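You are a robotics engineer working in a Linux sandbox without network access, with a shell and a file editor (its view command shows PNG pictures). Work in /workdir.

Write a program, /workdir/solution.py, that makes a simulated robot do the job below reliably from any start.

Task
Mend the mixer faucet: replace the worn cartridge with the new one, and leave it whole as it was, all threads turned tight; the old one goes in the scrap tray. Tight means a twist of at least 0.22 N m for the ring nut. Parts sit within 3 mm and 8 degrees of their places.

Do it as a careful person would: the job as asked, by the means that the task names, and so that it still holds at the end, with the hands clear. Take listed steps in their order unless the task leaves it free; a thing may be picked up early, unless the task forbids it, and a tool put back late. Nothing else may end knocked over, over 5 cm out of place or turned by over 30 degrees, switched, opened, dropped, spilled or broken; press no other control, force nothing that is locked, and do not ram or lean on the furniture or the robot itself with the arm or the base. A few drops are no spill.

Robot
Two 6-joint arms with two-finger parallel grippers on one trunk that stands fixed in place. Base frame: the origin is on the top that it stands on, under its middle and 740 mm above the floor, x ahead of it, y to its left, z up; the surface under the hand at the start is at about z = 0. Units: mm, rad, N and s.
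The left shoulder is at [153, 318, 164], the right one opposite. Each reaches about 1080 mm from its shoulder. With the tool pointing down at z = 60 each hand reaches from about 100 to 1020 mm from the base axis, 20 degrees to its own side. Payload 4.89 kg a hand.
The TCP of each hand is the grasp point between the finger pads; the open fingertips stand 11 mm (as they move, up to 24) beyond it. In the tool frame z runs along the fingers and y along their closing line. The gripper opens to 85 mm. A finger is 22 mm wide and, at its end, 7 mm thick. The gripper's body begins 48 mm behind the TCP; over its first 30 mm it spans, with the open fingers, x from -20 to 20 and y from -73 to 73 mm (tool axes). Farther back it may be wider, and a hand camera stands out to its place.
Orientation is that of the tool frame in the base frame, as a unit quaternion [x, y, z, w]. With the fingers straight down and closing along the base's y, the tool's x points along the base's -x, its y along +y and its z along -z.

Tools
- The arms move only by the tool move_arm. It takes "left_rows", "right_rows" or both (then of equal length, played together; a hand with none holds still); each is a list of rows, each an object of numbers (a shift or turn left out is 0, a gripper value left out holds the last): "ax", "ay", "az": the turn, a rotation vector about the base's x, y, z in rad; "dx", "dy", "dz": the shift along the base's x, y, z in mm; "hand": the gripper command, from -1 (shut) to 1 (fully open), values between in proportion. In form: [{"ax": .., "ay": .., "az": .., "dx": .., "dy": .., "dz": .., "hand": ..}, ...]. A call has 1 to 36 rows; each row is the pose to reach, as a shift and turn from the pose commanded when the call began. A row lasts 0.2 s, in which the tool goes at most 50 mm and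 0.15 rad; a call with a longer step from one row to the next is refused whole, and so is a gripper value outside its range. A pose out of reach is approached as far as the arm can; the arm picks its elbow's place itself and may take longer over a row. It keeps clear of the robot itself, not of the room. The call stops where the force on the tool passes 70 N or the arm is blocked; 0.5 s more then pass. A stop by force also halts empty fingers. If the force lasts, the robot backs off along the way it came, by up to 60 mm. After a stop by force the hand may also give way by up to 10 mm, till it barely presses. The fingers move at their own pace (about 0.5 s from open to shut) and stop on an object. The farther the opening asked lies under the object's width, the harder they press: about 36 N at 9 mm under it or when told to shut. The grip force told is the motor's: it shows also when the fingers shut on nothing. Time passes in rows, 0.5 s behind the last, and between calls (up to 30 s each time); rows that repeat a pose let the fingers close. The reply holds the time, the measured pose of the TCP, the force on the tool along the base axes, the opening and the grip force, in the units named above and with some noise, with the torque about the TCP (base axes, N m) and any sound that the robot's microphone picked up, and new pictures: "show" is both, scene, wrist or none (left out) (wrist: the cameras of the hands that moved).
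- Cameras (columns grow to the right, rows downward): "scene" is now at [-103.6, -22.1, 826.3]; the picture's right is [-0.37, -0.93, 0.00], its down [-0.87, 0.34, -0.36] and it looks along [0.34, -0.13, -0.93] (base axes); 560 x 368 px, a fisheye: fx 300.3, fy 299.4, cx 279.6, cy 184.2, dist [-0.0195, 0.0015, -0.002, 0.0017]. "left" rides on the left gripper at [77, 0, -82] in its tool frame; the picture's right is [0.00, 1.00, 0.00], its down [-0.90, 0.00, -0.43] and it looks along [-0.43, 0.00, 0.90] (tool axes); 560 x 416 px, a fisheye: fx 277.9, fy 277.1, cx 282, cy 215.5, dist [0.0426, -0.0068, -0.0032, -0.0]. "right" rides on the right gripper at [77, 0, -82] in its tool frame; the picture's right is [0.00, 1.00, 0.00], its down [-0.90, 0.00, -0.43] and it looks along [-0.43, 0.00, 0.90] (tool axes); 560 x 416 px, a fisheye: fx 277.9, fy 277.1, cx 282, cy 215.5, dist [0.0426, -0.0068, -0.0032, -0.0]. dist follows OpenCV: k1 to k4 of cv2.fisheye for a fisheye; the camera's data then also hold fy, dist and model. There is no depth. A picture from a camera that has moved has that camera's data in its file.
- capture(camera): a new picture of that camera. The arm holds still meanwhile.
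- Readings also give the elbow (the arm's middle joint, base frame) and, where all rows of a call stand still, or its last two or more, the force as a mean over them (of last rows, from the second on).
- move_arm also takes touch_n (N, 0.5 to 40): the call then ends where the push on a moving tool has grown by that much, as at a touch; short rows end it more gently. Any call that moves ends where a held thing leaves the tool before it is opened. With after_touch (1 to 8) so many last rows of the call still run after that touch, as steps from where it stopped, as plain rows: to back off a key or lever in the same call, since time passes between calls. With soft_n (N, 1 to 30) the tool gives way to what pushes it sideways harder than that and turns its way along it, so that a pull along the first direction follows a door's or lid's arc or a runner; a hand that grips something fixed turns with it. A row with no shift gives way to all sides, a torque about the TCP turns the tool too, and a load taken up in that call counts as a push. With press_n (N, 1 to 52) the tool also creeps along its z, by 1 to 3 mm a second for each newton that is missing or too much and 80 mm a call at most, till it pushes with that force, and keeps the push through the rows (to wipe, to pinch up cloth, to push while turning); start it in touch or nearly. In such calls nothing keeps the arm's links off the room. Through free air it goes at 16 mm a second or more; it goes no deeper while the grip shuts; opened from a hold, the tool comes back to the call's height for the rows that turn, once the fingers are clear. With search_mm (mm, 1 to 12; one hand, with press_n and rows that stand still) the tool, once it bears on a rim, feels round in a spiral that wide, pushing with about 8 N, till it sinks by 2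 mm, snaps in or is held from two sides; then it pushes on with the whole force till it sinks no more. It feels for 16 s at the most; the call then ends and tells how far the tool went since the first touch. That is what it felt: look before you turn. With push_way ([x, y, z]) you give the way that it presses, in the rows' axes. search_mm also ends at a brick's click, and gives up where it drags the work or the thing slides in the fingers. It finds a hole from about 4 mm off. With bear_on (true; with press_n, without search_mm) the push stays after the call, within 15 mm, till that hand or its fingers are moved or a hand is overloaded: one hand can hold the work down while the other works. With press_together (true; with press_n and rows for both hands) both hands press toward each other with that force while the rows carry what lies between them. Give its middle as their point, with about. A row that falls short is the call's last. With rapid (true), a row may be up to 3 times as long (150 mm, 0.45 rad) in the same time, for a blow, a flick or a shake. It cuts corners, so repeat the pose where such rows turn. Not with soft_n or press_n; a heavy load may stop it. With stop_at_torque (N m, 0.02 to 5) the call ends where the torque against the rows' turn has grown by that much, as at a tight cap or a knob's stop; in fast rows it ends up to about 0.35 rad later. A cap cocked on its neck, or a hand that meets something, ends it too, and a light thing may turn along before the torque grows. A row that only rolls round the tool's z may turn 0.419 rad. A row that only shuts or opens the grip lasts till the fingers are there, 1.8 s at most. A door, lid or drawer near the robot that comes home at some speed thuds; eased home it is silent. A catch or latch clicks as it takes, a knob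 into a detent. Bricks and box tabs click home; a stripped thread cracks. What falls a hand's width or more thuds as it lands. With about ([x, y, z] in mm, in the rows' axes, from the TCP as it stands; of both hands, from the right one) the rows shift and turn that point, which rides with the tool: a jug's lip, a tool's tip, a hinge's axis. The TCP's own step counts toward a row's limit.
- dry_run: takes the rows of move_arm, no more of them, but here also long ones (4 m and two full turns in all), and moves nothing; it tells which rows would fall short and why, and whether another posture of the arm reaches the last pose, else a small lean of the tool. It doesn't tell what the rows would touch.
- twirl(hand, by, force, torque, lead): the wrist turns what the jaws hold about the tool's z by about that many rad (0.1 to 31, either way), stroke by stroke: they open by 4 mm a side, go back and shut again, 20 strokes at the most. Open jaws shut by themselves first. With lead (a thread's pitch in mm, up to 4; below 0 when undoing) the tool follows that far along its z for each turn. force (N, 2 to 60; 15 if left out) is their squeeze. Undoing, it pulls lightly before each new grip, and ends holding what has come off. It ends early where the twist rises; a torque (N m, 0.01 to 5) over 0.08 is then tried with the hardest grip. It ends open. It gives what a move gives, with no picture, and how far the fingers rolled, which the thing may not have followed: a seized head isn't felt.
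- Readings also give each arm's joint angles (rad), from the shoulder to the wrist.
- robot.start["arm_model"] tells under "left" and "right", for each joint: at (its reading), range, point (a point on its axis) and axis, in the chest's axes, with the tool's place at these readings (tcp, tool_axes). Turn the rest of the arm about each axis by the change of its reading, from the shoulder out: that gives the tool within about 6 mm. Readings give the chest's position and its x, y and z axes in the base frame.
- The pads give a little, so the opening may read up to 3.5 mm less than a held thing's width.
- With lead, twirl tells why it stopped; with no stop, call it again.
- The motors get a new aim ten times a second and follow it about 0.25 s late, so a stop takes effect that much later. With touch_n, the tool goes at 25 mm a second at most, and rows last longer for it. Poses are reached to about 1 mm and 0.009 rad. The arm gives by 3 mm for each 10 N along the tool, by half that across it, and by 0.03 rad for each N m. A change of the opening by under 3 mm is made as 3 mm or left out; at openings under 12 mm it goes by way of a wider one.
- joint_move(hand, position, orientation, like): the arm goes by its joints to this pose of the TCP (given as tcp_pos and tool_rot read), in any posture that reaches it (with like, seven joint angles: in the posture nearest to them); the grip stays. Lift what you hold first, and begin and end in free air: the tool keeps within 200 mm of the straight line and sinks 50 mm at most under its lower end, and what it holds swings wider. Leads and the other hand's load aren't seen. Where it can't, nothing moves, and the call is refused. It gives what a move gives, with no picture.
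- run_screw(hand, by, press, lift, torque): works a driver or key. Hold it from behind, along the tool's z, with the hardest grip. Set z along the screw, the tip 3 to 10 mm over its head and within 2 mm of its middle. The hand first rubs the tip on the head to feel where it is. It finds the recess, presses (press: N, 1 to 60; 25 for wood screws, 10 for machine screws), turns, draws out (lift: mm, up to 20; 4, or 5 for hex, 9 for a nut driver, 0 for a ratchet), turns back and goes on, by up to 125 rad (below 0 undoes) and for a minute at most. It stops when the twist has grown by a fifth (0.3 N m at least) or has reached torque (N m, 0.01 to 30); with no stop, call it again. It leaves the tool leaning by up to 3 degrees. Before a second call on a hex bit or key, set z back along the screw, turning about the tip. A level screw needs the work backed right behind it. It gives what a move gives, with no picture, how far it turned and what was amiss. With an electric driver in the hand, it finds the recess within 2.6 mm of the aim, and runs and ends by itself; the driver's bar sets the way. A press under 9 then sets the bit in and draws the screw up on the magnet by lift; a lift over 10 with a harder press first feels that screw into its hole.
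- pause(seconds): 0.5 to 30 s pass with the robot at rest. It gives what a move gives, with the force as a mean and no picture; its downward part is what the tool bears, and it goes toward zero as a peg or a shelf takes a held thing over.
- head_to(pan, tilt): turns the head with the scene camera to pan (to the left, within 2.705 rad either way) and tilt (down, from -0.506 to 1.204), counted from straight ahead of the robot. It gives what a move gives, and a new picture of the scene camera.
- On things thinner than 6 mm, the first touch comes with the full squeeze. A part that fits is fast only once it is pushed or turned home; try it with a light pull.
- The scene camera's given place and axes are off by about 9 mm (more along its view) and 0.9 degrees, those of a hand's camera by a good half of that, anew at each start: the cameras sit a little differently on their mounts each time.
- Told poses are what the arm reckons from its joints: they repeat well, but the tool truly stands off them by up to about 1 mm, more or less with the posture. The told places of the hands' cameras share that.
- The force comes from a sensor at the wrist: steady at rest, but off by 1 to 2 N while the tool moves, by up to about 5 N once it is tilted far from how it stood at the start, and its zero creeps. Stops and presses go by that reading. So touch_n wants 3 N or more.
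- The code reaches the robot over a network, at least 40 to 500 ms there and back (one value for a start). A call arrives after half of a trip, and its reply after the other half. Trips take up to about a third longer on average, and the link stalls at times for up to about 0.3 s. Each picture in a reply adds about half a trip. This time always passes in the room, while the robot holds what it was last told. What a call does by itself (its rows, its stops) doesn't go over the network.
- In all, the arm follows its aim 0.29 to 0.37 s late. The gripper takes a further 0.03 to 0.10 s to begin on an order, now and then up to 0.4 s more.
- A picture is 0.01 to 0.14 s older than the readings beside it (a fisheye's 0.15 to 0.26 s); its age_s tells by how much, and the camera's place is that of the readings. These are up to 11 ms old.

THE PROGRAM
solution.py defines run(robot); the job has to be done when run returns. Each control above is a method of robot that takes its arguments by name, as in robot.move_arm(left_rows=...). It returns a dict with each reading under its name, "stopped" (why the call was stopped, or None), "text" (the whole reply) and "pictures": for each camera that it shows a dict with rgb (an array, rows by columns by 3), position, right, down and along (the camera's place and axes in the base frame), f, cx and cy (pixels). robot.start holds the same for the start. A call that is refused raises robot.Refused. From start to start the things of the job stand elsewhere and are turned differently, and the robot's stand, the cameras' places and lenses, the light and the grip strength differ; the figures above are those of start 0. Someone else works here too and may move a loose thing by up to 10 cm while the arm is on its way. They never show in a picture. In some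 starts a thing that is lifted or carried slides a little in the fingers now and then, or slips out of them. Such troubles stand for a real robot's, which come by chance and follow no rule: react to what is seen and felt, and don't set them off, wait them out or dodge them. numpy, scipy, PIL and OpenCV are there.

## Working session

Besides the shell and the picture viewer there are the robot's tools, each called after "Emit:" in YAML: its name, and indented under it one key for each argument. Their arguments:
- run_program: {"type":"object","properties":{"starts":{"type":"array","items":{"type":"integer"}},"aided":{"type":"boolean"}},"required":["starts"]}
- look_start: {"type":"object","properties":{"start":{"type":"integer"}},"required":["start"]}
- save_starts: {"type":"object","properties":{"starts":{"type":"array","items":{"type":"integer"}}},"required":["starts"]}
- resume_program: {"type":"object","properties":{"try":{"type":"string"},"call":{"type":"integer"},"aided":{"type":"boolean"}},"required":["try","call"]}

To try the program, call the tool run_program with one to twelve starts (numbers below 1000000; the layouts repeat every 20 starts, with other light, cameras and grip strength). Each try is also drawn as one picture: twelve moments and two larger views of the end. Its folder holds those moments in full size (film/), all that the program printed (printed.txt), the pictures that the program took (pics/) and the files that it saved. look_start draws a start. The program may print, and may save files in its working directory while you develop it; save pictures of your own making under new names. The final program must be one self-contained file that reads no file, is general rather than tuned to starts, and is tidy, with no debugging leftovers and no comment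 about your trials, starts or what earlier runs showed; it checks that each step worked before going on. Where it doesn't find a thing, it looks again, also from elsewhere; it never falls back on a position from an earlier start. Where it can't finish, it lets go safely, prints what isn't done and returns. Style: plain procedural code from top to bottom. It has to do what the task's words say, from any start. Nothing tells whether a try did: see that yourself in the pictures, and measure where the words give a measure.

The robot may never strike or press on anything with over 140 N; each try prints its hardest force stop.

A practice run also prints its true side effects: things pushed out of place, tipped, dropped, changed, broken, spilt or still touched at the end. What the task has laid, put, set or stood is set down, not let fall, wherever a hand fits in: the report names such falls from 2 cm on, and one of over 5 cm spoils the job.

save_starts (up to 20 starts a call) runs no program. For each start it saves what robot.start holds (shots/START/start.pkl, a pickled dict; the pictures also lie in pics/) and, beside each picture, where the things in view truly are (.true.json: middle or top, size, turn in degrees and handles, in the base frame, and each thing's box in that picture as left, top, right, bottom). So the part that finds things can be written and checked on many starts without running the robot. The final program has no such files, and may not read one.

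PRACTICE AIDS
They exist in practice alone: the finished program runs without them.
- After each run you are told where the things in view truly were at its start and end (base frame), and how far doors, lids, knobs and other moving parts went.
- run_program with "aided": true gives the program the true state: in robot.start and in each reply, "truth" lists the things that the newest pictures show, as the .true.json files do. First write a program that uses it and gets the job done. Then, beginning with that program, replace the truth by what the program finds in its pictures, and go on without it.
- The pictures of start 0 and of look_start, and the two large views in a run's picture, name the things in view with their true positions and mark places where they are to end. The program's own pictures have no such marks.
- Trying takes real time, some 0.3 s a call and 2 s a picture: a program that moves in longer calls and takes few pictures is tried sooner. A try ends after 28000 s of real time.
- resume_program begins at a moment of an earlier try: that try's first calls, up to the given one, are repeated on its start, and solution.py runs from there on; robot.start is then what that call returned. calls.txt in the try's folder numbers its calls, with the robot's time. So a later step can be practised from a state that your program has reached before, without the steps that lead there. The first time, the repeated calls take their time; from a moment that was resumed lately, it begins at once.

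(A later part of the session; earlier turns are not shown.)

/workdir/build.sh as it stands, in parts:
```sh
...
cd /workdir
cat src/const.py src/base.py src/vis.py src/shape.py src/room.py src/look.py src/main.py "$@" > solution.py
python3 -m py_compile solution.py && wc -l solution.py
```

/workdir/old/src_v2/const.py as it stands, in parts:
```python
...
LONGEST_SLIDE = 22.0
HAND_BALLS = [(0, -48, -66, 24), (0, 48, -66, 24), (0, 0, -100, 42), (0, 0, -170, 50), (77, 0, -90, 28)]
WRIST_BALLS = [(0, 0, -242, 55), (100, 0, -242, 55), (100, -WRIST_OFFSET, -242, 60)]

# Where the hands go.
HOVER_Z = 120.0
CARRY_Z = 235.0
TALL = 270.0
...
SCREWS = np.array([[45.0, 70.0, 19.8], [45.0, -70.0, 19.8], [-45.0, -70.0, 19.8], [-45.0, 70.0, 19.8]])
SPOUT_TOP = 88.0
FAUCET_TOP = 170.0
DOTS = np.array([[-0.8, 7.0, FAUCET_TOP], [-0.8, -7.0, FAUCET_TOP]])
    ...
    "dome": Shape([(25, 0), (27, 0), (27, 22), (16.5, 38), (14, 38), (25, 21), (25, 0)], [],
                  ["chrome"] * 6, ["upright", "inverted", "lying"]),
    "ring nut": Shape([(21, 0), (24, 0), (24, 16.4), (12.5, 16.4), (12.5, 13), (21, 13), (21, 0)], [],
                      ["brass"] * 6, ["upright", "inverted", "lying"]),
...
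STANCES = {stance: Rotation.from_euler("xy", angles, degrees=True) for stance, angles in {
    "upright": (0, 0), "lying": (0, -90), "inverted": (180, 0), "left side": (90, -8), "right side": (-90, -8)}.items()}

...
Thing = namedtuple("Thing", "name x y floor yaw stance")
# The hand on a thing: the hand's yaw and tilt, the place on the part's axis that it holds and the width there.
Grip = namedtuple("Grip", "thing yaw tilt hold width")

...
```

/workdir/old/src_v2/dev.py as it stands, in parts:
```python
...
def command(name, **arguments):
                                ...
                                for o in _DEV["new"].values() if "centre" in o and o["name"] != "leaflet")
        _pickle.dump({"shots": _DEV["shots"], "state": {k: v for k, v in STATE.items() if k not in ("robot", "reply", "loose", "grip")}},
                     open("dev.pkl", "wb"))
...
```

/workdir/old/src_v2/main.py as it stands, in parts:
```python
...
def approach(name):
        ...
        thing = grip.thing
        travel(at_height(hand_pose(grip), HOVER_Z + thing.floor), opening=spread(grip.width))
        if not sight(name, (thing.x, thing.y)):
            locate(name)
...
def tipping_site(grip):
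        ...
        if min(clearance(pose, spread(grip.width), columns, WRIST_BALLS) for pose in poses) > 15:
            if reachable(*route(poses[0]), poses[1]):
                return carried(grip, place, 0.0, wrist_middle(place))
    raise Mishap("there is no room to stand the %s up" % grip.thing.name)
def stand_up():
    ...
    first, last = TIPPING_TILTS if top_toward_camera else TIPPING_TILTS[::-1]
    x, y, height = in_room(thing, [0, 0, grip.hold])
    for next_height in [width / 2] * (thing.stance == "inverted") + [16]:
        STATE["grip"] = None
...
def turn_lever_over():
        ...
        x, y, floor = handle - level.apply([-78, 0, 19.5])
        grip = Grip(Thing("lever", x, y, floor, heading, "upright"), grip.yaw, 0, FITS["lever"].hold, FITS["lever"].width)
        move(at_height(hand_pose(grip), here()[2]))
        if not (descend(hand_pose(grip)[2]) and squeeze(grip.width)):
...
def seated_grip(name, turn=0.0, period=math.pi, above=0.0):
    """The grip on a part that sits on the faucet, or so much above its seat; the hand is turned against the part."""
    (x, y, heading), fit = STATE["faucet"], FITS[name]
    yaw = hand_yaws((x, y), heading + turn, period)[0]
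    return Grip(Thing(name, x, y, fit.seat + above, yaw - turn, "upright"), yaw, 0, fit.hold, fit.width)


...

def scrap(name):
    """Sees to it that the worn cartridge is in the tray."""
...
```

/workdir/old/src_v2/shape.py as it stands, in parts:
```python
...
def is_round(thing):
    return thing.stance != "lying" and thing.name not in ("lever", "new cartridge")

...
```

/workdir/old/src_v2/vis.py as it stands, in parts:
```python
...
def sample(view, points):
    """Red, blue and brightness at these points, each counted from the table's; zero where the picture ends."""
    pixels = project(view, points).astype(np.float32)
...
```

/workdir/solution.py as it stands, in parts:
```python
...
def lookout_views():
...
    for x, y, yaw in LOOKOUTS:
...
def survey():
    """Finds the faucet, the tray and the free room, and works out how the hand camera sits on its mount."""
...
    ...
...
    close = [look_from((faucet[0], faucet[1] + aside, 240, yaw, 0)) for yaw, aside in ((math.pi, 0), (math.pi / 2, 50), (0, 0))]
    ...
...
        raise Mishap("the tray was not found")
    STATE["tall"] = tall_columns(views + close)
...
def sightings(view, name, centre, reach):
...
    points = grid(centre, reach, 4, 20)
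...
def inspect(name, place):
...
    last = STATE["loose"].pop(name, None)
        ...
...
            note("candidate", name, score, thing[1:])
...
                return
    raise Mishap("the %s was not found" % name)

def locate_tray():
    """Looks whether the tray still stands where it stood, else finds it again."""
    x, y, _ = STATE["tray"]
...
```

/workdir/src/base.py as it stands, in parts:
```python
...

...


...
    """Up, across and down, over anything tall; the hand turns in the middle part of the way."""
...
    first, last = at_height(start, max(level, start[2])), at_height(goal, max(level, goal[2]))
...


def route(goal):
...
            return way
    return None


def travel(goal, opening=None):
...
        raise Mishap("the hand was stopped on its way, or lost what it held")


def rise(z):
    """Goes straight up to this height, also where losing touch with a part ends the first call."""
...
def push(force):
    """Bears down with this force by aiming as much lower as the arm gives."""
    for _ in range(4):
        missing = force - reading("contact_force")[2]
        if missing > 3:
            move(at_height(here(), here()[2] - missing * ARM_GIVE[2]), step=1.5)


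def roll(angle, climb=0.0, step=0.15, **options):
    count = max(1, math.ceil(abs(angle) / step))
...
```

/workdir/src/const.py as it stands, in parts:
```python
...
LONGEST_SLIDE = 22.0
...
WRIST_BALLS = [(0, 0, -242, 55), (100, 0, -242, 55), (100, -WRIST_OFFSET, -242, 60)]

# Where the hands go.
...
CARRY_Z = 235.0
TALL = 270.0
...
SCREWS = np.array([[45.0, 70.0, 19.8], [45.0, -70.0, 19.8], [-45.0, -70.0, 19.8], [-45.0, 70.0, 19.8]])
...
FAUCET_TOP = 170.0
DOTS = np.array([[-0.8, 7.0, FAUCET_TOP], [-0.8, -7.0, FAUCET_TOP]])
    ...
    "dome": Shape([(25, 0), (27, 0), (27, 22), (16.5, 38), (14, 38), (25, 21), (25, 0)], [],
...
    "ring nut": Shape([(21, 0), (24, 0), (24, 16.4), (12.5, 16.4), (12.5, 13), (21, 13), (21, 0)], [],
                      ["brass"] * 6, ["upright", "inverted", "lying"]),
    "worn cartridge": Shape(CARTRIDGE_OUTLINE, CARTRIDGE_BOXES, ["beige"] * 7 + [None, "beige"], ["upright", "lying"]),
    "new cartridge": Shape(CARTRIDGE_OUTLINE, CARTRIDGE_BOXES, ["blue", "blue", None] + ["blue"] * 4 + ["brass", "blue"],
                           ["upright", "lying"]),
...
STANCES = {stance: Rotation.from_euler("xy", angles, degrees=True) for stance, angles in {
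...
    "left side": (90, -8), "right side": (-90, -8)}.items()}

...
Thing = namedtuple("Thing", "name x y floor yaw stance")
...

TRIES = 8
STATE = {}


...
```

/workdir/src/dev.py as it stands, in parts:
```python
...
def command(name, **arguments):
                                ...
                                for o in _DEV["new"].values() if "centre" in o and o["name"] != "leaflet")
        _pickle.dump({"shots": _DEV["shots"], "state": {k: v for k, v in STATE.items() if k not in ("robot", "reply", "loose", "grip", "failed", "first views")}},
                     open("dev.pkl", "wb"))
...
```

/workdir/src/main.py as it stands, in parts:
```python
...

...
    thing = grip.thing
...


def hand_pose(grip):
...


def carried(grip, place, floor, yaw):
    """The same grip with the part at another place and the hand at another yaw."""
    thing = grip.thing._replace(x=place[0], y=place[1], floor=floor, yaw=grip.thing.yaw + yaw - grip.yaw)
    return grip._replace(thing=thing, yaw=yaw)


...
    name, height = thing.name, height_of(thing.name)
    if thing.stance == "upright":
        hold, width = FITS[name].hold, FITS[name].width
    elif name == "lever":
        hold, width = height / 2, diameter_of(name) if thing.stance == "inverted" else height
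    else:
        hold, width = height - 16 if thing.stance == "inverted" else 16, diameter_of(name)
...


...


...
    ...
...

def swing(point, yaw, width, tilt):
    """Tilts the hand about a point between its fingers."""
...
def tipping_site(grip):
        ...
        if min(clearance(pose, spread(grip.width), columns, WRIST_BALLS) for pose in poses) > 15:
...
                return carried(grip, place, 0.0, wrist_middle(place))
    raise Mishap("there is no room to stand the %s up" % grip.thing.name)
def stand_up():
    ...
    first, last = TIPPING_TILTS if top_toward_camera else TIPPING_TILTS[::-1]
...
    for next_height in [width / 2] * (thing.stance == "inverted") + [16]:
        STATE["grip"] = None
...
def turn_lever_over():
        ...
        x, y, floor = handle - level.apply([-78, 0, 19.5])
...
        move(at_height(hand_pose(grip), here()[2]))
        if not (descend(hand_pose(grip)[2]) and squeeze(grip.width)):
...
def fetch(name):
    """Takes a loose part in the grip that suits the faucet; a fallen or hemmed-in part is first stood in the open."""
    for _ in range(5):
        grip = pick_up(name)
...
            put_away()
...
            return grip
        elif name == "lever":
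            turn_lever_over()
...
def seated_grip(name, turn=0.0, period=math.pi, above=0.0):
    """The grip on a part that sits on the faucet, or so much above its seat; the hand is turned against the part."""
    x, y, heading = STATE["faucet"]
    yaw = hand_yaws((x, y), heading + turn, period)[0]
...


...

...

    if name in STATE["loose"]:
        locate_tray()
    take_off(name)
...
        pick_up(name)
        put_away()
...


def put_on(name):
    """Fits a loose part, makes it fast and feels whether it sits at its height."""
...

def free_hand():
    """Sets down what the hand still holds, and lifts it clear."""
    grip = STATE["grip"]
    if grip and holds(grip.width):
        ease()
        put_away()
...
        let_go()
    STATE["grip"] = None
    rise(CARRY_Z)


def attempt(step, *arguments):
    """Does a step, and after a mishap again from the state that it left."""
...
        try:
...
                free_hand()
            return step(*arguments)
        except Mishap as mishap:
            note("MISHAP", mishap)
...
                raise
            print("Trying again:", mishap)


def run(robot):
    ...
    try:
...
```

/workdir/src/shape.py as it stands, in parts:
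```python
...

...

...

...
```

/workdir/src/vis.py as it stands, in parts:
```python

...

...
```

View /workdir/tmp/m.png

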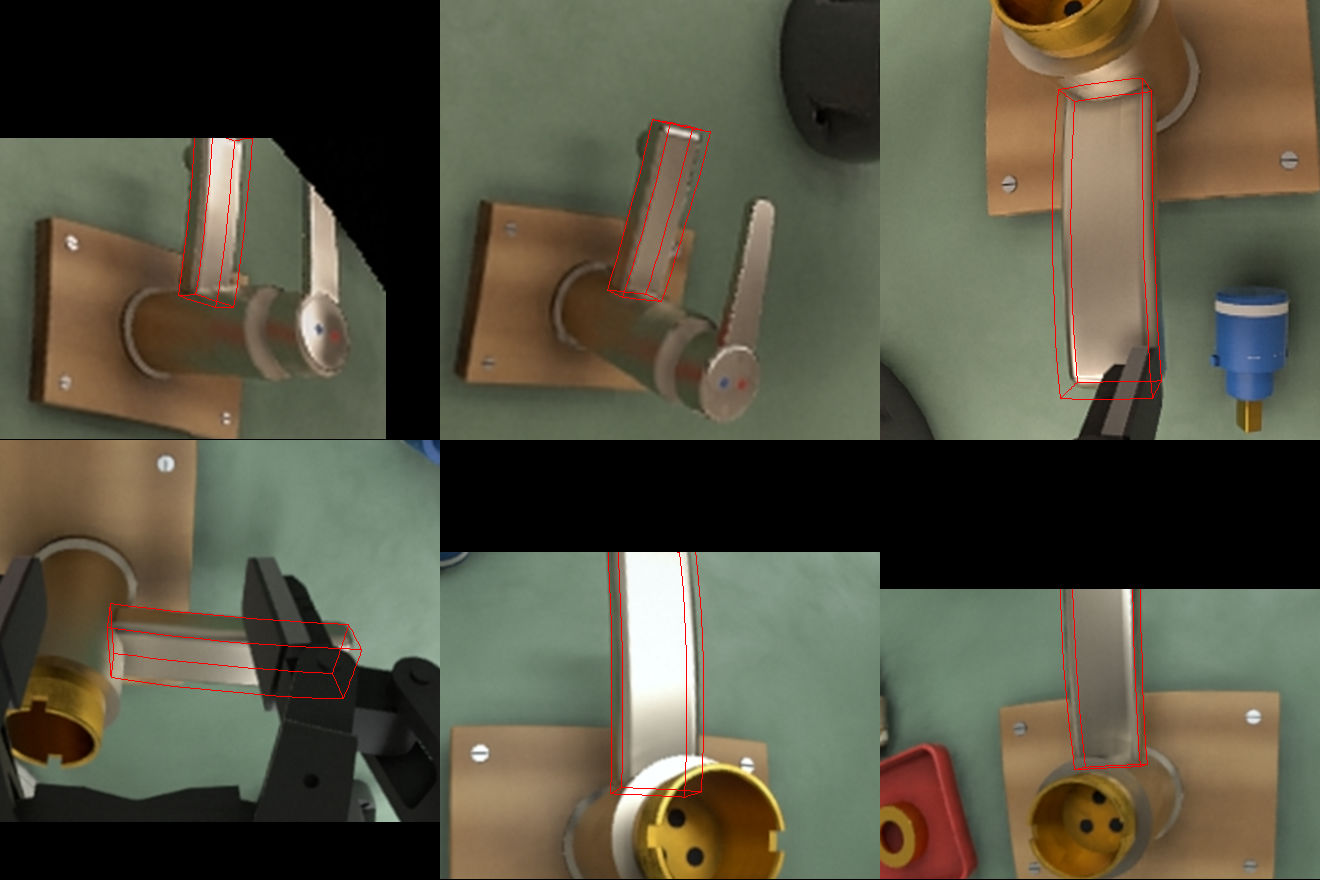

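```bash
cd /workdir && cat > /tmp/p.py <<'EOF'
import sys; sys.path.insert(0,'/workdir')
from ed import sub
C='src/const.py'
sub(C,'''HAND_BALLS = [(0, -48, -66, 24), (0, 48, -66, 24), (0, 0, -100, 42), (0, 0, -170, 50), (77, 0, -90, 28)]
''','''CAMERA_PLACE = (77, 0, -82)
FINGER_BALLS = [(-7.5, 3.5, -3.5, 3.5), (0, 3.5, -3.5, 3.5), (7.5, 3.5, -3.5, 3.5), (-6.5, 4.5, -15, 4.5), (6.5, 4.5, -15, 4.5),
                (-5, 6, -28, 6), (5, 6, -28, 6), (0, 10, -42, 11), (0, 17, -58, 15)]
HAND_BALLS = [(0, -48, -66, 24), (0, 0, -68, 20), (0, 48, -66, 24), (0, 0, -100, 42), (0, 0, -170, 50), (77, 0, -90, 28)]
''')
sub(C,'''HOVER_Z = 120.0
''','''HOVER_Z = 200.0
''')
sub(C,'''SPOUT_TOP = 88.0
''','''SPOUT = ((-128, 0), (-16, 16), (56, 91))
''')
sub(C,'''["chrome"] * 6, ["upright", "inverted", "lying"]),
    "ring nut"''','''["chrome"] * 6, ["upright", "inverted", "lying", "on its cone"]),
    "ring nut"''')
sub(C,'''    "upright": (0, 0), "lying": (0, -90), "inverted": (180, 0), "left side": (90, -8), "right side": (-90, -8)}.items()}''',
'''    "upright": (0, 0), "inverted": (180, 0), "lying": (0, -90), "on its cone": (0, -123),
    "left side": (90, -8), "right side": (-90, -8)}.items()}''')
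sub(C,'''# The hand on a thing: the hand's yaw and tilt, the place on the part's axis that it holds and the width there.
Grip = namedtuple("Grip", "thing yaw tilt hold width")''','''# The hand on a thing: the hand's yaw and tilt, the point that it holds (from the floor under the thing's middle), the
# width there, the opening on the way in, and whether this is the usual grip, which the later steps count on.
Grip = namedtuple("Grip", "thing yaw tilt point width gap usual")''')

B='src/base.py'
s=open(B).read()
a=s.index('def route(goal):'); b=s.index('def rise(z):')
s=s[:a]+'''def within_wrist_range(pose):
    middle = wrist_middle(pose)
    return np.array([*pose[:3], np.clip(pose[3], middle - WRIST_RANGE, middle + WRIST_RANGE), pose[4]])


def leg(start, goal):
    """Up, across and down, over anything tall; the hand turns in the middle part of the way."""
    room = cKDTree(STATE["tall"][:, :2]).query(np.linspace(start[:2], goal[:2], 21))[0]
    passes_tall = room.min() < np.clip(min(room[0], room[-1]) - 3, 8, 70) and math.dist(start[:2], goal[:2]) > 90
    level = TALL + 80 if passes_tall else CARRY_Z
    first, last = at_height(start, max(level, start[2])), at_height(goal, max(level, goal[2]))
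    third = np.array([*(last[:3] - first[:3]) / 3, 0, 0])
    return [first, within_wrist_range(first + third), within_wrist_range(last - third), last, goal]


def route(goal):
    """A way that the arm can go, straight to the goal or by the first lookout; None if there is none."""
    start, goal = here(), np.array(goal, float)
    arrival, departure = (within_wrist_range(np.array([*LOOKOUTS[0][:2], CARRY_Z, *pose[3:]])) for pose in (start, goal))
    for way in (leg(start, goal), leg(start, arrival)[:-1] + leg(departure, goal)):
        if reachable(*way):
            return way
    return None


def travel(goal, opening=None):
    way = route(goal)
    if way is None:
        raise Mishap("the arm does not reach there")
    if not move(*way, opening=opening):
        raise Mishap("the hand was stopped on its way, or lost what it held")


'''+s[b:]
open(B,'w').write(s)

V='src/vis.py'
sub(V,'''    """Red, blue and brightness at these points, each counted from the table's; zero where the picture ends."""''',
'''    """Red, blue and brightness at these points, each counted from the table's; black where the picture ends.

    If the view comes with an earlier one from the same place, whatever has not changed since looks like the table.
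    """''')
sub(V,'''    values[~inside] = (0.0, 0.0, -3.0)
''','''    if "earlier" in view:
        values *= ramp(np.abs(values - sample(view["earlier"], points)) @ (1, 1, 0.5), 0.08, 0.16)[..., None]
    values[~inside] = (0.0, 0.0, -3.0)
''')
sub(V,'''    if kind == "chrome":
        return lit * ramp(red, 0.08, 0.16) * ramp(red, 0.5, 0.4) * ramp(blue, -0.12, -0.04) * ramp(blue, 0.35, 0.25)
    if kind == "beige":
        return lit * ramp(red, 0.1, 0.18) * ramp(red, 0.6, 0.5) * ramp(blue, -0.25, -0.17) * ramp(blue, 0.13, 0.07)
''','''    pale = lit * ramp(red - blue, 0.47, 0.4)
    if kind == "chrome":
        return pale * ramp(red, 0.08, 0.16) * ramp(red, 0.5, 0.4) * ramp(blue, -0.12, -0.04) * ramp(blue, 0.35, 0.25)
    if kind == "beige":
        return pale * ramp(red, 0.1, 0.18) * ramp(blue, -0.25, -0.17) * ramp(blue, 0.13, 0.07)
''')

S='src/shape.py'
sub(S,'''def height_of(name):''','''@lru_cache
def surface(name):
    """Points all over the part."""
    u, v = np.meshgrid(np.linspace(0, 1, 11), np.linspace(0, 1, 11))
    weights = np.stack([(1 - u) * (1 - v), u * (1 - v), u * v, (1 - u) * v], axis=-1).reshape(-1, 4)
    points = (weights @ faces(name)[0]).reshape(-1, 3)
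    return points[np.unique(np.round(points / 1.5), axis=0, return_index=True)[1]]


def height_of(name):''')
sub(S,'''    return thing.stance != "lying" and thing.name not in ("lever", "new cartridge")''','''    return thing.stance in ("upright", "inverted") and thing.name not in ("lever", "new cartridge")''')
EOF
python3 /tmp/p.py
cat > src/room.py <<'EOF'


# ---------------------------------------------------------------- room on the table

def block(x_range, y_range, z_range, pose, cell=4):
    """Columns (x, y, bottom, top) that fill a box given in the frame of a thing at pose (x, y, yaw)."""
    x, y = np.meshgrid(*(np.linspace(*span, math.ceil((span[1] - span[0]) / cell) + 1) for span in (x_range, y_range)))
    places = turned(np.c_[x.ravel(), y.ravel(), np.zeros(x.size)], pose[2])[:, :2] + pose[:2]
    return np.c_[places, np.tile(z_range, (x.size, 1))]


def part_columns(thing):
    points = in_room(thing, surface(thing.name))
    points = points[np.argsort(-points[:, 2])]
    points = points[np.unique(np.round(points[:, :2] / 3), axis=0, return_index=True)[1]]
    return np.insert(points, 2, thing.floor, axis=1)


def known_columns(skip=None):
    """The board, the faucet, the tray's rim and the loose parts."""
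    faucet, (board_x, board_y), (tray_x, tray_y) = STATE["faucet"], np.divide(BOARD_SIZE, 2), np.divide(TRAY_SIZE, 2)
    body = block((-28, 28), (-28, 28), (0, FAUCET_TOP), faucet)
    columns = [block((-board_x, board_x), (-board_y, board_y), (0, BOARD_TOP), faucet), block(*SPOUT, faucet),
               body[np.linalg.norm(body[:, :2] - faucet[:2], axis=1) < 29]]
    if "lever" in STATE["untouched"]:
        columns.append(block((-100, 0), (-12, 12), (FAUCET_TOP - 10, FAUCET_TOP), faucet))
    for yaw, along, across in ((0, tray_x, tray_y), (math.pi / 2, tray_y, tray_x)):
        for turn in (yaw, yaw + math.pi):
            columns.append(block((along - 3, along), (-across, across), (0, TRAY_RIM), STATE["tray"] + (0, 0, turn)))
    return np.concatenate(columns + [part_columns(thing) for name, thing in STATE["loose"].items() if name != skip])


def robot_columns():
    """The feet of the arms, and the trunk's foot with the plate that stands out over it."""
    feet = [block((-85, 85), (-85, 85), (0, TALL), (*arm_base(hand), 0), 10) for hand in ("left", "right")]
    trunk = [block((-40, 40), (-40, 40), (0, TALL), (0, 0, 0), 10), block((40, 66), (-26, 26), (0, 110), (0, 0, 0))]
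    return np.concatenate(feet + trunk)


def tall_columns(views):
    """Whatever is not bare table in any view, and does not belong to the job, counts as tall."""
    points = grid((350, -50), 520, 5, 0)
    colours = [sample(view, points) for view in views]
    bare = np.max([likeness(colour, kind) for colour in colours for kind in ("table", "tray", "blue")], axis=0) > 0.5
    places = points[::2, ::2, :2][ndimage.binary_opening(~bare, iterations=2)[::2, ::2]]
    places = places[cKDTree(known_columns()[:, :2]).query(places)[0] > 25]
    return np.concatenate([np.c_[places, np.tile((0, TALL), (len(places), 1))], robot_columns()])


def all_columns(skip):
    return np.concatenate([known_columns(skip), STATE["tall"]])


def clearance(pose, opening, columns, more_balls=()):
    """The least distance between the columns and the hand at this pose, taken as balls (x, y, z, radius)."""
    fingers = [(x, side * (opening / 2 + out), finger_reach(opening) + z, radius)
               for side in (-1, 1) for x, out, z, radius in FINGER_BALLS]
    balls = np.array([*fingers, *HAND_BALLS, *more_balls])
    x, y, z = (orientation(pose[3], pose[4]).apply(balls[:, :3]) + pose[:3]).T[..., None]
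    squares = (x - columns[:, 0]) ** 2 + (y - columns[:, 1]) ** 2 + (z - np.clip(z, columns[:, 2], columns[:, 3])) ** 2
    return (np.sqrt(squares.min(1, initial=1e6)) - balls[:, 3]).min()


def best_pose(poses, rooms, costs):
    """The index of the best pose that the arm can reach, or None. Room counts for a pose, its cost against it."""
    rooms, poses = np.array(rooms), np.array(poses)
    merits = rooms + 15 * (rooms > 1) - costs - 0.5 * np.abs(poses[:, 3] - here()[3])
    open_poses = rooms > -12
    while open_poses.any():
        best = np.where(open_poses, merits, -math.inf).argmax()
        if route(poses[best]):
            return best
        open_poses &= (np.abs(poses - poses[best]) > (40, 40, 40, 0.2, 0.2)).any(1)
    return None


def free_spots(thing):
    """Places where this part can rest with room for the hand around it; roomy ones near the faucet come first."""
    faucet = STATE["faucet"]
    places = grid((420, -130), 300, 10, 0).reshape(-1, 3)[:, :2]
    reach = np.linalg.norm(places - arm_base("right"), axis=1)
    places = places[(reach > 300) & (reach < 720) & (places[:, 0] > 180)]
    places = places[[floor_at(place) == 0 for place in places]]
    outline = part_columns(thing._replace(x=0, y=0, yaw=faucet[2]))[::5, :2]
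    columns = np.concatenate([all_columns(thing.name), *STATE["taken"]])
    room = np.full(len(places), 70.0)
    for low, high, margin in ((0, 50, 0), (50, math.inf, 35)):
        tree = cKDTree(columns[(columns[:, 3] >= low) & (columns[:, 3] < high), :2])
        room = np.minimum(room, tree.query(places[:, None] + outline[None])[0].min(1) - margin)
    order = np.argsort(0.1 * np.linalg.norm(places - faucet[:2], axis=1) - room)
    if room.max() < 20:
        raise Mishap("there is no free room for the " + thing.name)
    return places[order[room[order] >= 20]]
EOF
cat > src/look.py <<'EOF'


# ---------------------------------------------------------------- looking

def look_from(pose):
    travel(pose, opening=None if STATE["grip"] else 85)
    return make_view(command("capture", camera="right")["pictures"]["right"])


def lookout_views():
    """(lookout, view) from high over the table, one after the other."""
    for x, y, yaw in LOOKOUTS:
        if route((x, y, LOOKOUT_Z, yaw, 0)):
            yield (x, y, yaw), look_from((x, y, LOOKOUT_Z, yaw, 0))


def survey():
    """Finds the faucet, the tray and the free room, and works out how the hand camera sits on its mount."""
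    STATE["first views"] = dict(lookout_views())
    views = list(STATE["first views"].values())
    STATE["table colour"] = table_colour(views)
    faucet = find_board(views)
    if faucet is None:
        raise Mishap("the faucet was not found")
    close = [look_from((faucet[0], faucet[1] + aside, 240, yaw, 0)) for yaw, aside in ((math.pi, 0), (math.pi / 2, 50), (0, 0))]
    for view in close:
        dots = find_dots(view, faucet[:2], FAUCET_TOP, 25)
        if dots is not None:
            faucet[2] = near_angle(faucet[2], dots_yaw(dots), math.pi)
    for group in (close, close + views):
        STATE["mount"], faucet = fit_faucet(group, faucet)
    STATE["faucet"], STATE["tray"] = faucet, find_tray(views)
    if STATE["tray"] is None:
        raise Mishap("the tray was not found")
    STATE["tall"] = tall_columns(views + close)
    note("faucet", faucet, STATE["tray"], STATE["mount"])


def painted_over(view, columns):
    """The view with the table's colour in the place of these columns, as far as they stand out over the tray's rim."""
    columns = columns[columns[:, 3] > TRAY_RIM]
    heights = np.linspace(columns[:, 2], np.minimum(columns[:, 3], camera_pose(view)[0][2] - 40), 5, axis=1)
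    pixels = project(view, np.dstack([*np.repeat(columns.T[:2, :, None], 5, axis=2), heights]))
    mask = np.zeros(view["colour"].shape[:2], np.uint8)
    cv2.polylines(mask, np.round(pixels).astype(np.int32), False, 1, 6)
    return {**view, "colour": np.where(mask[..., None], STATE["table colour"], view["colour"])}


def sightings(view, name, centre, reach):
    """(score, thing) for whatever looks like this part around the centre, best first."""
    points = grid(centre, reach, 4, 20)
    values = likeness(sample(view, points), SHAPES[name].materials[0])
    values[project(view, points)[..., 1] > FINGERTIP_ROW] = 0
    blobs = cv2.GaussianBlur(cv2.morphologyEx(values, cv2.MORPH_OPEN, np.ones((2, 2))), (0, 0), 4)
    peaks = (blobs > 0.1) & (blobs == ndimage.maximum_filter(blobs, 13))
    found = [recognise(view, name, place) for place in points[peaks][np.argsort(-blobs[peaks])[:4]]]
    return sorted(found, key=lambda pair: -pair[0])


def inspect(name, place):
    """Looks closely at a place from its freest side and notes how the part rests; False if it is not there."""
    columns, poses, rooms, costs = all_columns(name), [], [], []
    for back in (0, 70):
        line_of_sight = np.linspace((*CAMERA_PLACE, 10), (-back, 0, HOVER_Z - 50, 10), 12)
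        for yaw in hand_yaws(place, period=math.pi / 4):
            poses.append([place[0] - back * math.cos(yaw), place[1] - back * math.sin(yaw), HOVER_Z, yaw, 0])
            rooms.append(min(clearance(poses[-1], 85, columns, line_of_sight), 30))
            costs.append(back / 5)
    best = best_pose(poses, rooms, costs)
    if best is None:
        return False
    tall = STATE["tall"][np.linalg.norm(STATE["tall"][:, :2] - place, axis=1) > 40]
    found = sightings(painted_over(look_from(poses[best]), np.concatenate([known_columns(name), tall])), name, place, 100)
    note("sight", name, [(score, *thing[1:]) for score, thing in found[:2]])
    if found and found[0][0] > 0.4:
        STATE["loose"][name] = found[0][1]
    return name in STATE["loose"]


def locate(name):
    """Finds a loose part: where it was seen last, else from the lookouts, where the table has changed since the start."""
    last = STATE["loose"].pop(name, None)
    if last and inspect(name, (last.x, last.y)):
        return
    locate_tray()
    for lookout, view in lookout_views():
        if name != "new cartridge" and lookout in STATE["first views"]:
            view["earlier"] = STATE["first views"][lookout]
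        for score, thing in sightings(painted_over(view, known_columns(name)), name, (380, -50), 480)[:2]:
            note("candidate", name, score, thing[1:])
            if score > 0.3 and inspect(name, (thing.x, thing.y)):
                return
    raise Mishap("the %s was not found" % name)


def locate_tray():
    """Looks whether the tray still stands where it stood, else finds it again."""
    x, y, _ = STATE["tray"]
    tray = find_tray([look_from((x, y, 330, hand_yaws((x, y))[0], 0))])
    if tray is None:
        tray = find_tray([view for _, view in lookout_views()])
    if tray is None:
        raise Mishap("the tray was not found")
    STATE["tray"] = tray
EOF
cat > /tmp/p2.py <<'EOF'
import sys; sys.path.insert(0,'/workdir')
from ed import sub
M='src/main.py'
s=open(M).read()
a=s.index('def hand_pose(grip):'); b=s.index('def swing(point')
s=s[:a]+'''def held_point(grip):
    thing = grip.thing
    return turned(grip.point, thing.yaw) + [thing.x, thing.y, thing.floor]


def hand_pose(grip):
    return pose_around(held_point(grip) + [0, 0, 10 * abs(grip.tilt)], grip.yaw, grip.tilt, grip.width)


def carried(grip, place, floor, yaw):
    """The same grip with the part at another place and the hand at another yaw."""
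    thing = grip.thing._replace(x=place[0], y=place[1], floor=floor, yaw=grip.thing.yaw + yaw - grip.yaw)
    return grip._replace(thing=thing, yaw=yaw)


def usual_grip(thing, yaw):
    """The hand points down and closes across the part's axis."""
    name, height = thing.name, height_of(thing.name)
    if thing.stance == "upright":
        hold, width = FITS[name].hold, FITS[name].width
    elif name == "lever":
        hold, width = height / 2, diameter_of(name) if thing.stance == "inverted" else height
    else:
        hold, width = height - 16 if thing.stance == "inverted" else 16, diameter_of(name)
    return Grip(thing, yaw, 0, in_room(thing._replace(x=0, y=0, floor=0, yaw=0), [0, 0, hold]), width, spread(width), True)


def pinches(thing, yaw):
    """(point, width) wherever the pads at this yaw would close on the widest place between them."""
    x, y, z = in_room(thing._replace(x=0, y=0, floor=0, yaw=thing.yaw - yaw), surface(thing.name)).T
    for along in range(-54, 55, 6):
        for tip in (5, 12, 20, 30, 42, 55):
            between = y[(np.abs(x - along) < 12) & (z > tip - 1)]
            on_pads = y[(np.abs(x - along) < 5) & (z > tip + 3) & (z < tip + 28)]
            if len(on_pads) and max(np.ptp(between) - 1, 6) < np.ptp(on_pads) < 74:
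                yield turned([along, (on_pads.min() + on_pads.max()) / 2, tip + 10], yaw - thing.yaw), np.ptp(on_pads)


def best_grip(grips, costs=0.0):
    thing, poses = grips[0].thing, np.array([hand_pose(grip) for grip in grips])
    columns = all_columns(thing.name)
    columns = columns[(columns[:, 3] > thing.floor) & (cKDTree(poses[:, :2]).query(columns[:, :2])[0] < 170)]
    best = best_pose(poses, [min(clearance(pose, grip.gap, columns), 10) for pose, grip in zip(poses, grips)], costs)
    if best is None:
        raise Mishap("the hand has no room at the " + thing.name)
    return grips[best]


def choose_grip(thing):
    """The usual grip where it has room and has not failed before; else the deepest and straightest that will do."""
    place, square = (thing.x, thing.y), thing.name == "new cartridge" and thing.stance == "upright"
    period = math.pi / 8 if is_round(thing) else math.pi / 2
    grips = [usual_grip(thing, yaw) for yaw in hand_yaws(place, thing.yaw, period if is_round(thing) or square else math.pi)]
    costs = [0.0] * len(grips)
    for yaw in hand_yaws(place, thing.yaw, period):
        for point, width in pinches(thing, yaw):
            for tilt in (0, 0.35, -0.35, 0.7, -0.7):
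                for gap, cost in ((spread(width), 6), (width + 10, 9)):
                    grips.append(Grip(thing, yaw, tilt, point, width, gap, False))
                    costs.append(cost + 10 * abs(tilt) + 0.1 * np.linalg.norm(point - grips[0].point))
    for k, grip in enumerate(grips):
        costs[k] += sum(22 * (math.dist(held_point(grip)[:2], held_point(other)[:2]) < 15) * (0.5 + 0.5 * (grip.tilt == other.tilt))
                        for other in STATE["failed"] if abs(math.sin(grip.yaw - other.yaw)) < 0.5)
    return best_grip(grips, costs)


def centre_in_fingers(grip):
    """Grips once more at right angles, where there is room, so that the part stands on the hand's axis."""
    turn = math.copysign(math.pi / 2, wrist_middle(here()) - grip.yaw)
    poses = [hand_pose(grip._replace(yaw=grip.yaw + share * turn)) for share in np.linspace(0.2, 1, 5)]
    columns = all_columns(grip.thing.name)
    if min(clearance(pose, grip.gap, columns) for pose in poses) < 8 or not reachable(*poses):
        return grip
    poses[-1][:2] = here()[:2]
    set_fingers(grip.gap)
    if not (move(poses[-1]) and squeeze(grip.width)):
        raise Mishap("the fingers missed the " + grip.thing.name)
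    return grip._replace(yaw=grip.yaw + turn)


def close_on(grip):
    """Slides the open fingers round the part and shuts them; gives the grip as it turned out."""
    pose, back = hand_pose(grip), np.array([*orientation(grip.yaw, grip.tilt).apply([0, 0, -1]), 0, 0])
    travel(at_height(pose + 80 * back, HOVER_Z), opening=grip.gap)
    arrived = move(pose + 80 * back, pose, step=5.0, touch_n=6)
    short = (here() - pose) @ back
    if short < 25:
        if not arrived:
            nudge(1.5 * back[:3])
        if squeeze(grip.width) and short < 4 and grip.usual:
            return grip
        width = float(reading("opening"))
        if abs(width - grip.width) < 6 and squeeze(width):
            return grip._replace(point=grip.point + [0, 0, short], width=width, usual=False)
        set_fingers(grip.gap)
    move(pose + max(80, short + 10) * back, step=20.0)
    raise Mishap("the fingers missed the " + grip.thing.name)


def pick_up(name):
    locate(name)
    STATE["failed"].append(choose_grip(STATE["loose"][name]))
    note("grip", name, STATE["failed"][-1][1:])
    grip = close_on(STATE["failed"][-1])
    if grip.usual and grip.thing.stance == "upright" and name in ("new cartridge", "ring nut", "dome"):
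        grip = centre_in_fingers(grip)
        if name == "new cartridge":
            across_flats = reading("opening") < grip.width
            grip = grip._replace(thing=grip.thing._replace(yaw=grip.yaw + (0 if across_flats else math.pi / 2)))
    del STATE["loose"][name]
    STATE["grip"] = grip
    pose, back = here(), np.array([*orientation(grip.yaw, grip.tilt).apply([0, 0, -1]), 0, 0])
    from_trunk = np.array([*pose[:2], 0, 0, 0]) * np.clip(130 / math.hypot(*pose[:2]) - 1, 0, 0.3)
    if not (move(pose + 10 * back, pose + 10 * back + from_trunk, pose + 80 * back + from_trunk, step=10.0, touch_n=15)
            and holds(grip.width)):
        raise Mishap("the %s caught on something or slipped out of the fingers" % name)
    STATE["failed"].clear()
    return grip


def let_go():
    STATE["grip"] = None
    ease()
    set_fingers(spread(reading("opening")))


def touch_down(z):
    """Lowers the held part till it rests, at about this height of the hand; False if that is much higher."""
    descend(z - 20, touch=4)
    if here()[2] > z + 3:
        descend(z - 20, touch=4)
    note("touch down", here()[2] - z)
    return here()[2] < z + LONGEST_SLIDE


def set_down(grip):
    """Carries the held part to the place that this grip names and stands it there."""
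    pose, thing = hand_pose(grip), grip.thing
    travel(at_height(pose, pose[2] + 45))
    if not holds(grip.width):
        raise Mishap("the %s slipped out of the fingers" % thing.name)
    if not touch_down(pose[2]):
        STATE["taken"].append(part_columns(thing))
        raise Mishap("something is in the way of the " + thing.name)
    STATE["loose"][thing.name] = thing


def leave(name):
    """Lets go of a part that has been set down and looks how it rests."""
    let_go()
    rise(HOVER_Z)
    locate(name)


def put_away():
    """Sets the held part down as it is: the worn cartridge in the tray, any other on the table."""
    grip = STATE["grip"]
    name = grip.thing.name
    if name == "worn cartridge":
        locate_tray()
        places = turned([(0, shift, 0) for shift in (0, 25, -25)], STATE["tray"][2])[:, :2] + STATE["tray"][:2]
    else:
        places = free_spots(grip.thing)[:60:15]
    along_spout = STATE["faucet"][2] + grip.yaw - grip.thing.yaw
    ranked = [(rank, carried(grip, place, floor_at(place), yaw)) for rank, place in enumerate(places)
              for yaw in hand_yaws(place, along_spout, 2 * math.pi if name == "lever" else math.pi / 8)]
    set_down(best_grip([option for _, option in ranked], [rank for rank, _ in ranked]))
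    leave(name)


'''+s[b:]
open(M,'w').write(s)
sub(M,'''            if reachable(*route(poses[0]), poses[1]):
''','''            way = route(poses[0])
            if way and reachable(*way, poses[1]):
''')
sub(M,'''    x, y, height = in_room(thing, [0, 0, grip.hold])
''','''    x, y, height = held_point(grip)
''')
sub(M,'''        grip = Grip(Thing("lever", x, y, floor, heading, "upright"), grip.yaw, 0, FITS["lever"].hold, FITS["lever"].width)
''','''        grip = usual_grip(Thing("lever", x, y, floor, heading, "upright"), grip.yaw)
''')
sub(M,'''    for _ in range(4):
        grip = pick_up(name)
        if suits_faucet(grip):
            return grip
        if grip.thing.stance == "upright":
            put_away()
''','''    for _ in range(5):
        grip = pick_up(name)
        if not grip.usual:
            put_away()
        elif grip.thing.stance == "upright":
            return grip
''')
sub(M,'''    (x, y, heading), fit = STATE["faucet"], FITS[name]
    yaw = hand_yaws((x, y), heading + turn, period)[0]
    return Grip(Thing(name, x, y, fit.seat + above, yaw - turn, "upright"), yaw, 0, fit.hold, fit.width)
''','''    x, y, heading = STATE["faucet"]
    yaw = hand_yaws((x, y), heading + turn, period)[0]
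    return usual_grip(Thing(name, x, y, FITS[name].seat + above, yaw - turn, "upright"), yaw)
''')
sub(M,'''opening=spread(grip.width))
    return descend(pose[2]) and squeeze(grip.width)''','''opening=grip.gap)
    return descend(pose[2]) and squeeze(grip.width)''')
s=open(M).read()
a=s.index('def scrap(name):'); b=s.index('def put_on(name):')
s=s[:a]+'''def remove(name):
    """Takes a part off and sees to it that the worn cartridge, and no other part, is in the tray."""
    def misplaced():
        return (STATE["loose"][name].floor == TRAY_FLOOR) != (name == "worn cartridge")

    if name in STATE["loose"]:
        locate_tray()
    take_off(name)
    if misplaced():
        pick_up(name)
        put_away()
    if misplaced():
        raise Mishap("the %s is not where it belongs" % name)


'''+s[b:]
a=s.index('def free_hand():')
s=s[:a]+'''def free_hand():
    """Sets down what the hand still holds, and lifts it clear."""
    grip = STATE["grip"]
    if grip and holds(grip.width):
        ease()
        put_away()
    elif reading("grasp_force") > 5:
        let_go()
    STATE["grip"] = None
    rise(CARRY_Z)


def attempt(step, *arguments):
    """Does a step, and after a mishap again from the state that it left."""
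    for tries in range(1, TRIES + 1):
        try:
            if tries > 1:
                free_hand()
            return step(*arguments)
        except Mishap as mishap:
            note("MISHAP", mishap)
            if tries == TRIES:
                raise
            print("Trying again:", mishap)


def run(robot):
    STATE.update(robot=robot, reply=robot.start, mount=np.zeros(6), loose={}, grip=None, taken=[], failed=[],
                 untouched={"lever", "dome", "ring nut", "worn cartridge"})
    STATE["tall"] = robot_columns()
    steps = [("move the left hand aside", park_left_hand), ("find the faucet", survey),
             ("find the new cartridge", locate, "new cartridge")]
    steps += [("remove the " + name, remove, name) for name in ("lever", "dome", "ring nut", "worn cartridge")]
    steps += [("fit the " + name, put_on, name) for name in ("new cartridge", "ring nut", "dome", "lever")]
    steps += [("check the tray", remove, "worn cartridge")]
    try:
        while steps:
            attempt(*steps[0][1:])
            note("DONE", steps[0][0])
            steps.pop(0)
        print("The faucet is mended.")
    except Mishap as mishap:
        print("Stopped, as %s. Not done: %s." % (mishap, ", ".join(step[0] for step in steps)))
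    try:
        attempt(free_hand)
    except Mishap:
        descend(20, touch=4)
        let_go()
    rise(TALL + 80)
'''
open(M,'w').write(s)
sub('src/const.py','''STATE = {}
''','''TRIES = 8
STATE = {}
''')
sub('src/dev.py','''if k not in ("robot", "reply", "loose", "grip")}''','''if k not in ("robot", "reply", "loose", "grip", "failed", "first views")}''')
EOF
python3 /tmp/p2.py && ./build.sh src/dev.py && python3 -c "
import ast;ast.parse(open('solution.py').read())"; grep -n "HOVER_Z\|grip.hold\|suits_faucet\|sight(" solution.py
```

```text
1356 solution.py
32:HOVER_Z = 200.0
790:        line_of_sight = np.linspace((*CAMERA_PLACE, 10), (-back, 0, HOVER_Z - 50, 10), 12)
792:            poses.append([place[0] - back * math.cos(yaw), place[1] - back * math.sin(yaw), HOVER_Z, yaw, 0])
918:    travel(at_height(pose + 80 * back, HOVER_Z), opening=grip.gap)
985:    rise(HOVER_Z)
```

```bash
cd /workdir; wc -l src/*.py; ls
```

```text
  216 src/base.py
   99 src/const.py
   57 src/dev.py
  104 src/look.py
  469 src/main.py
   93 src/room.py
  124 src/shape.py
  194 src/vis.py
   26 src/x_drop.py
 1382 total
__pycache__
build.sh
e1.py
e10.py
e11.py
e12.py
e2.py
e3.py
e4.py
e5.py
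e6.py
e7.py
e8.py
e9.py
ed.py
lg.py
lib.py
mk.sh
mont.py
old
pics
recal.py
runs
shots
shots.py
solution.py
src
start0
t1.py
t10.py
t11.py
t12.py
t13.py
t14.py
t15.py
t16.py
t17.py
t18.py
t19.py
t2.py
t20.py
t3.py
t4.py
t5.py
t6.py
t7.py
t8.py
t9.py
tmp
viz.py
```

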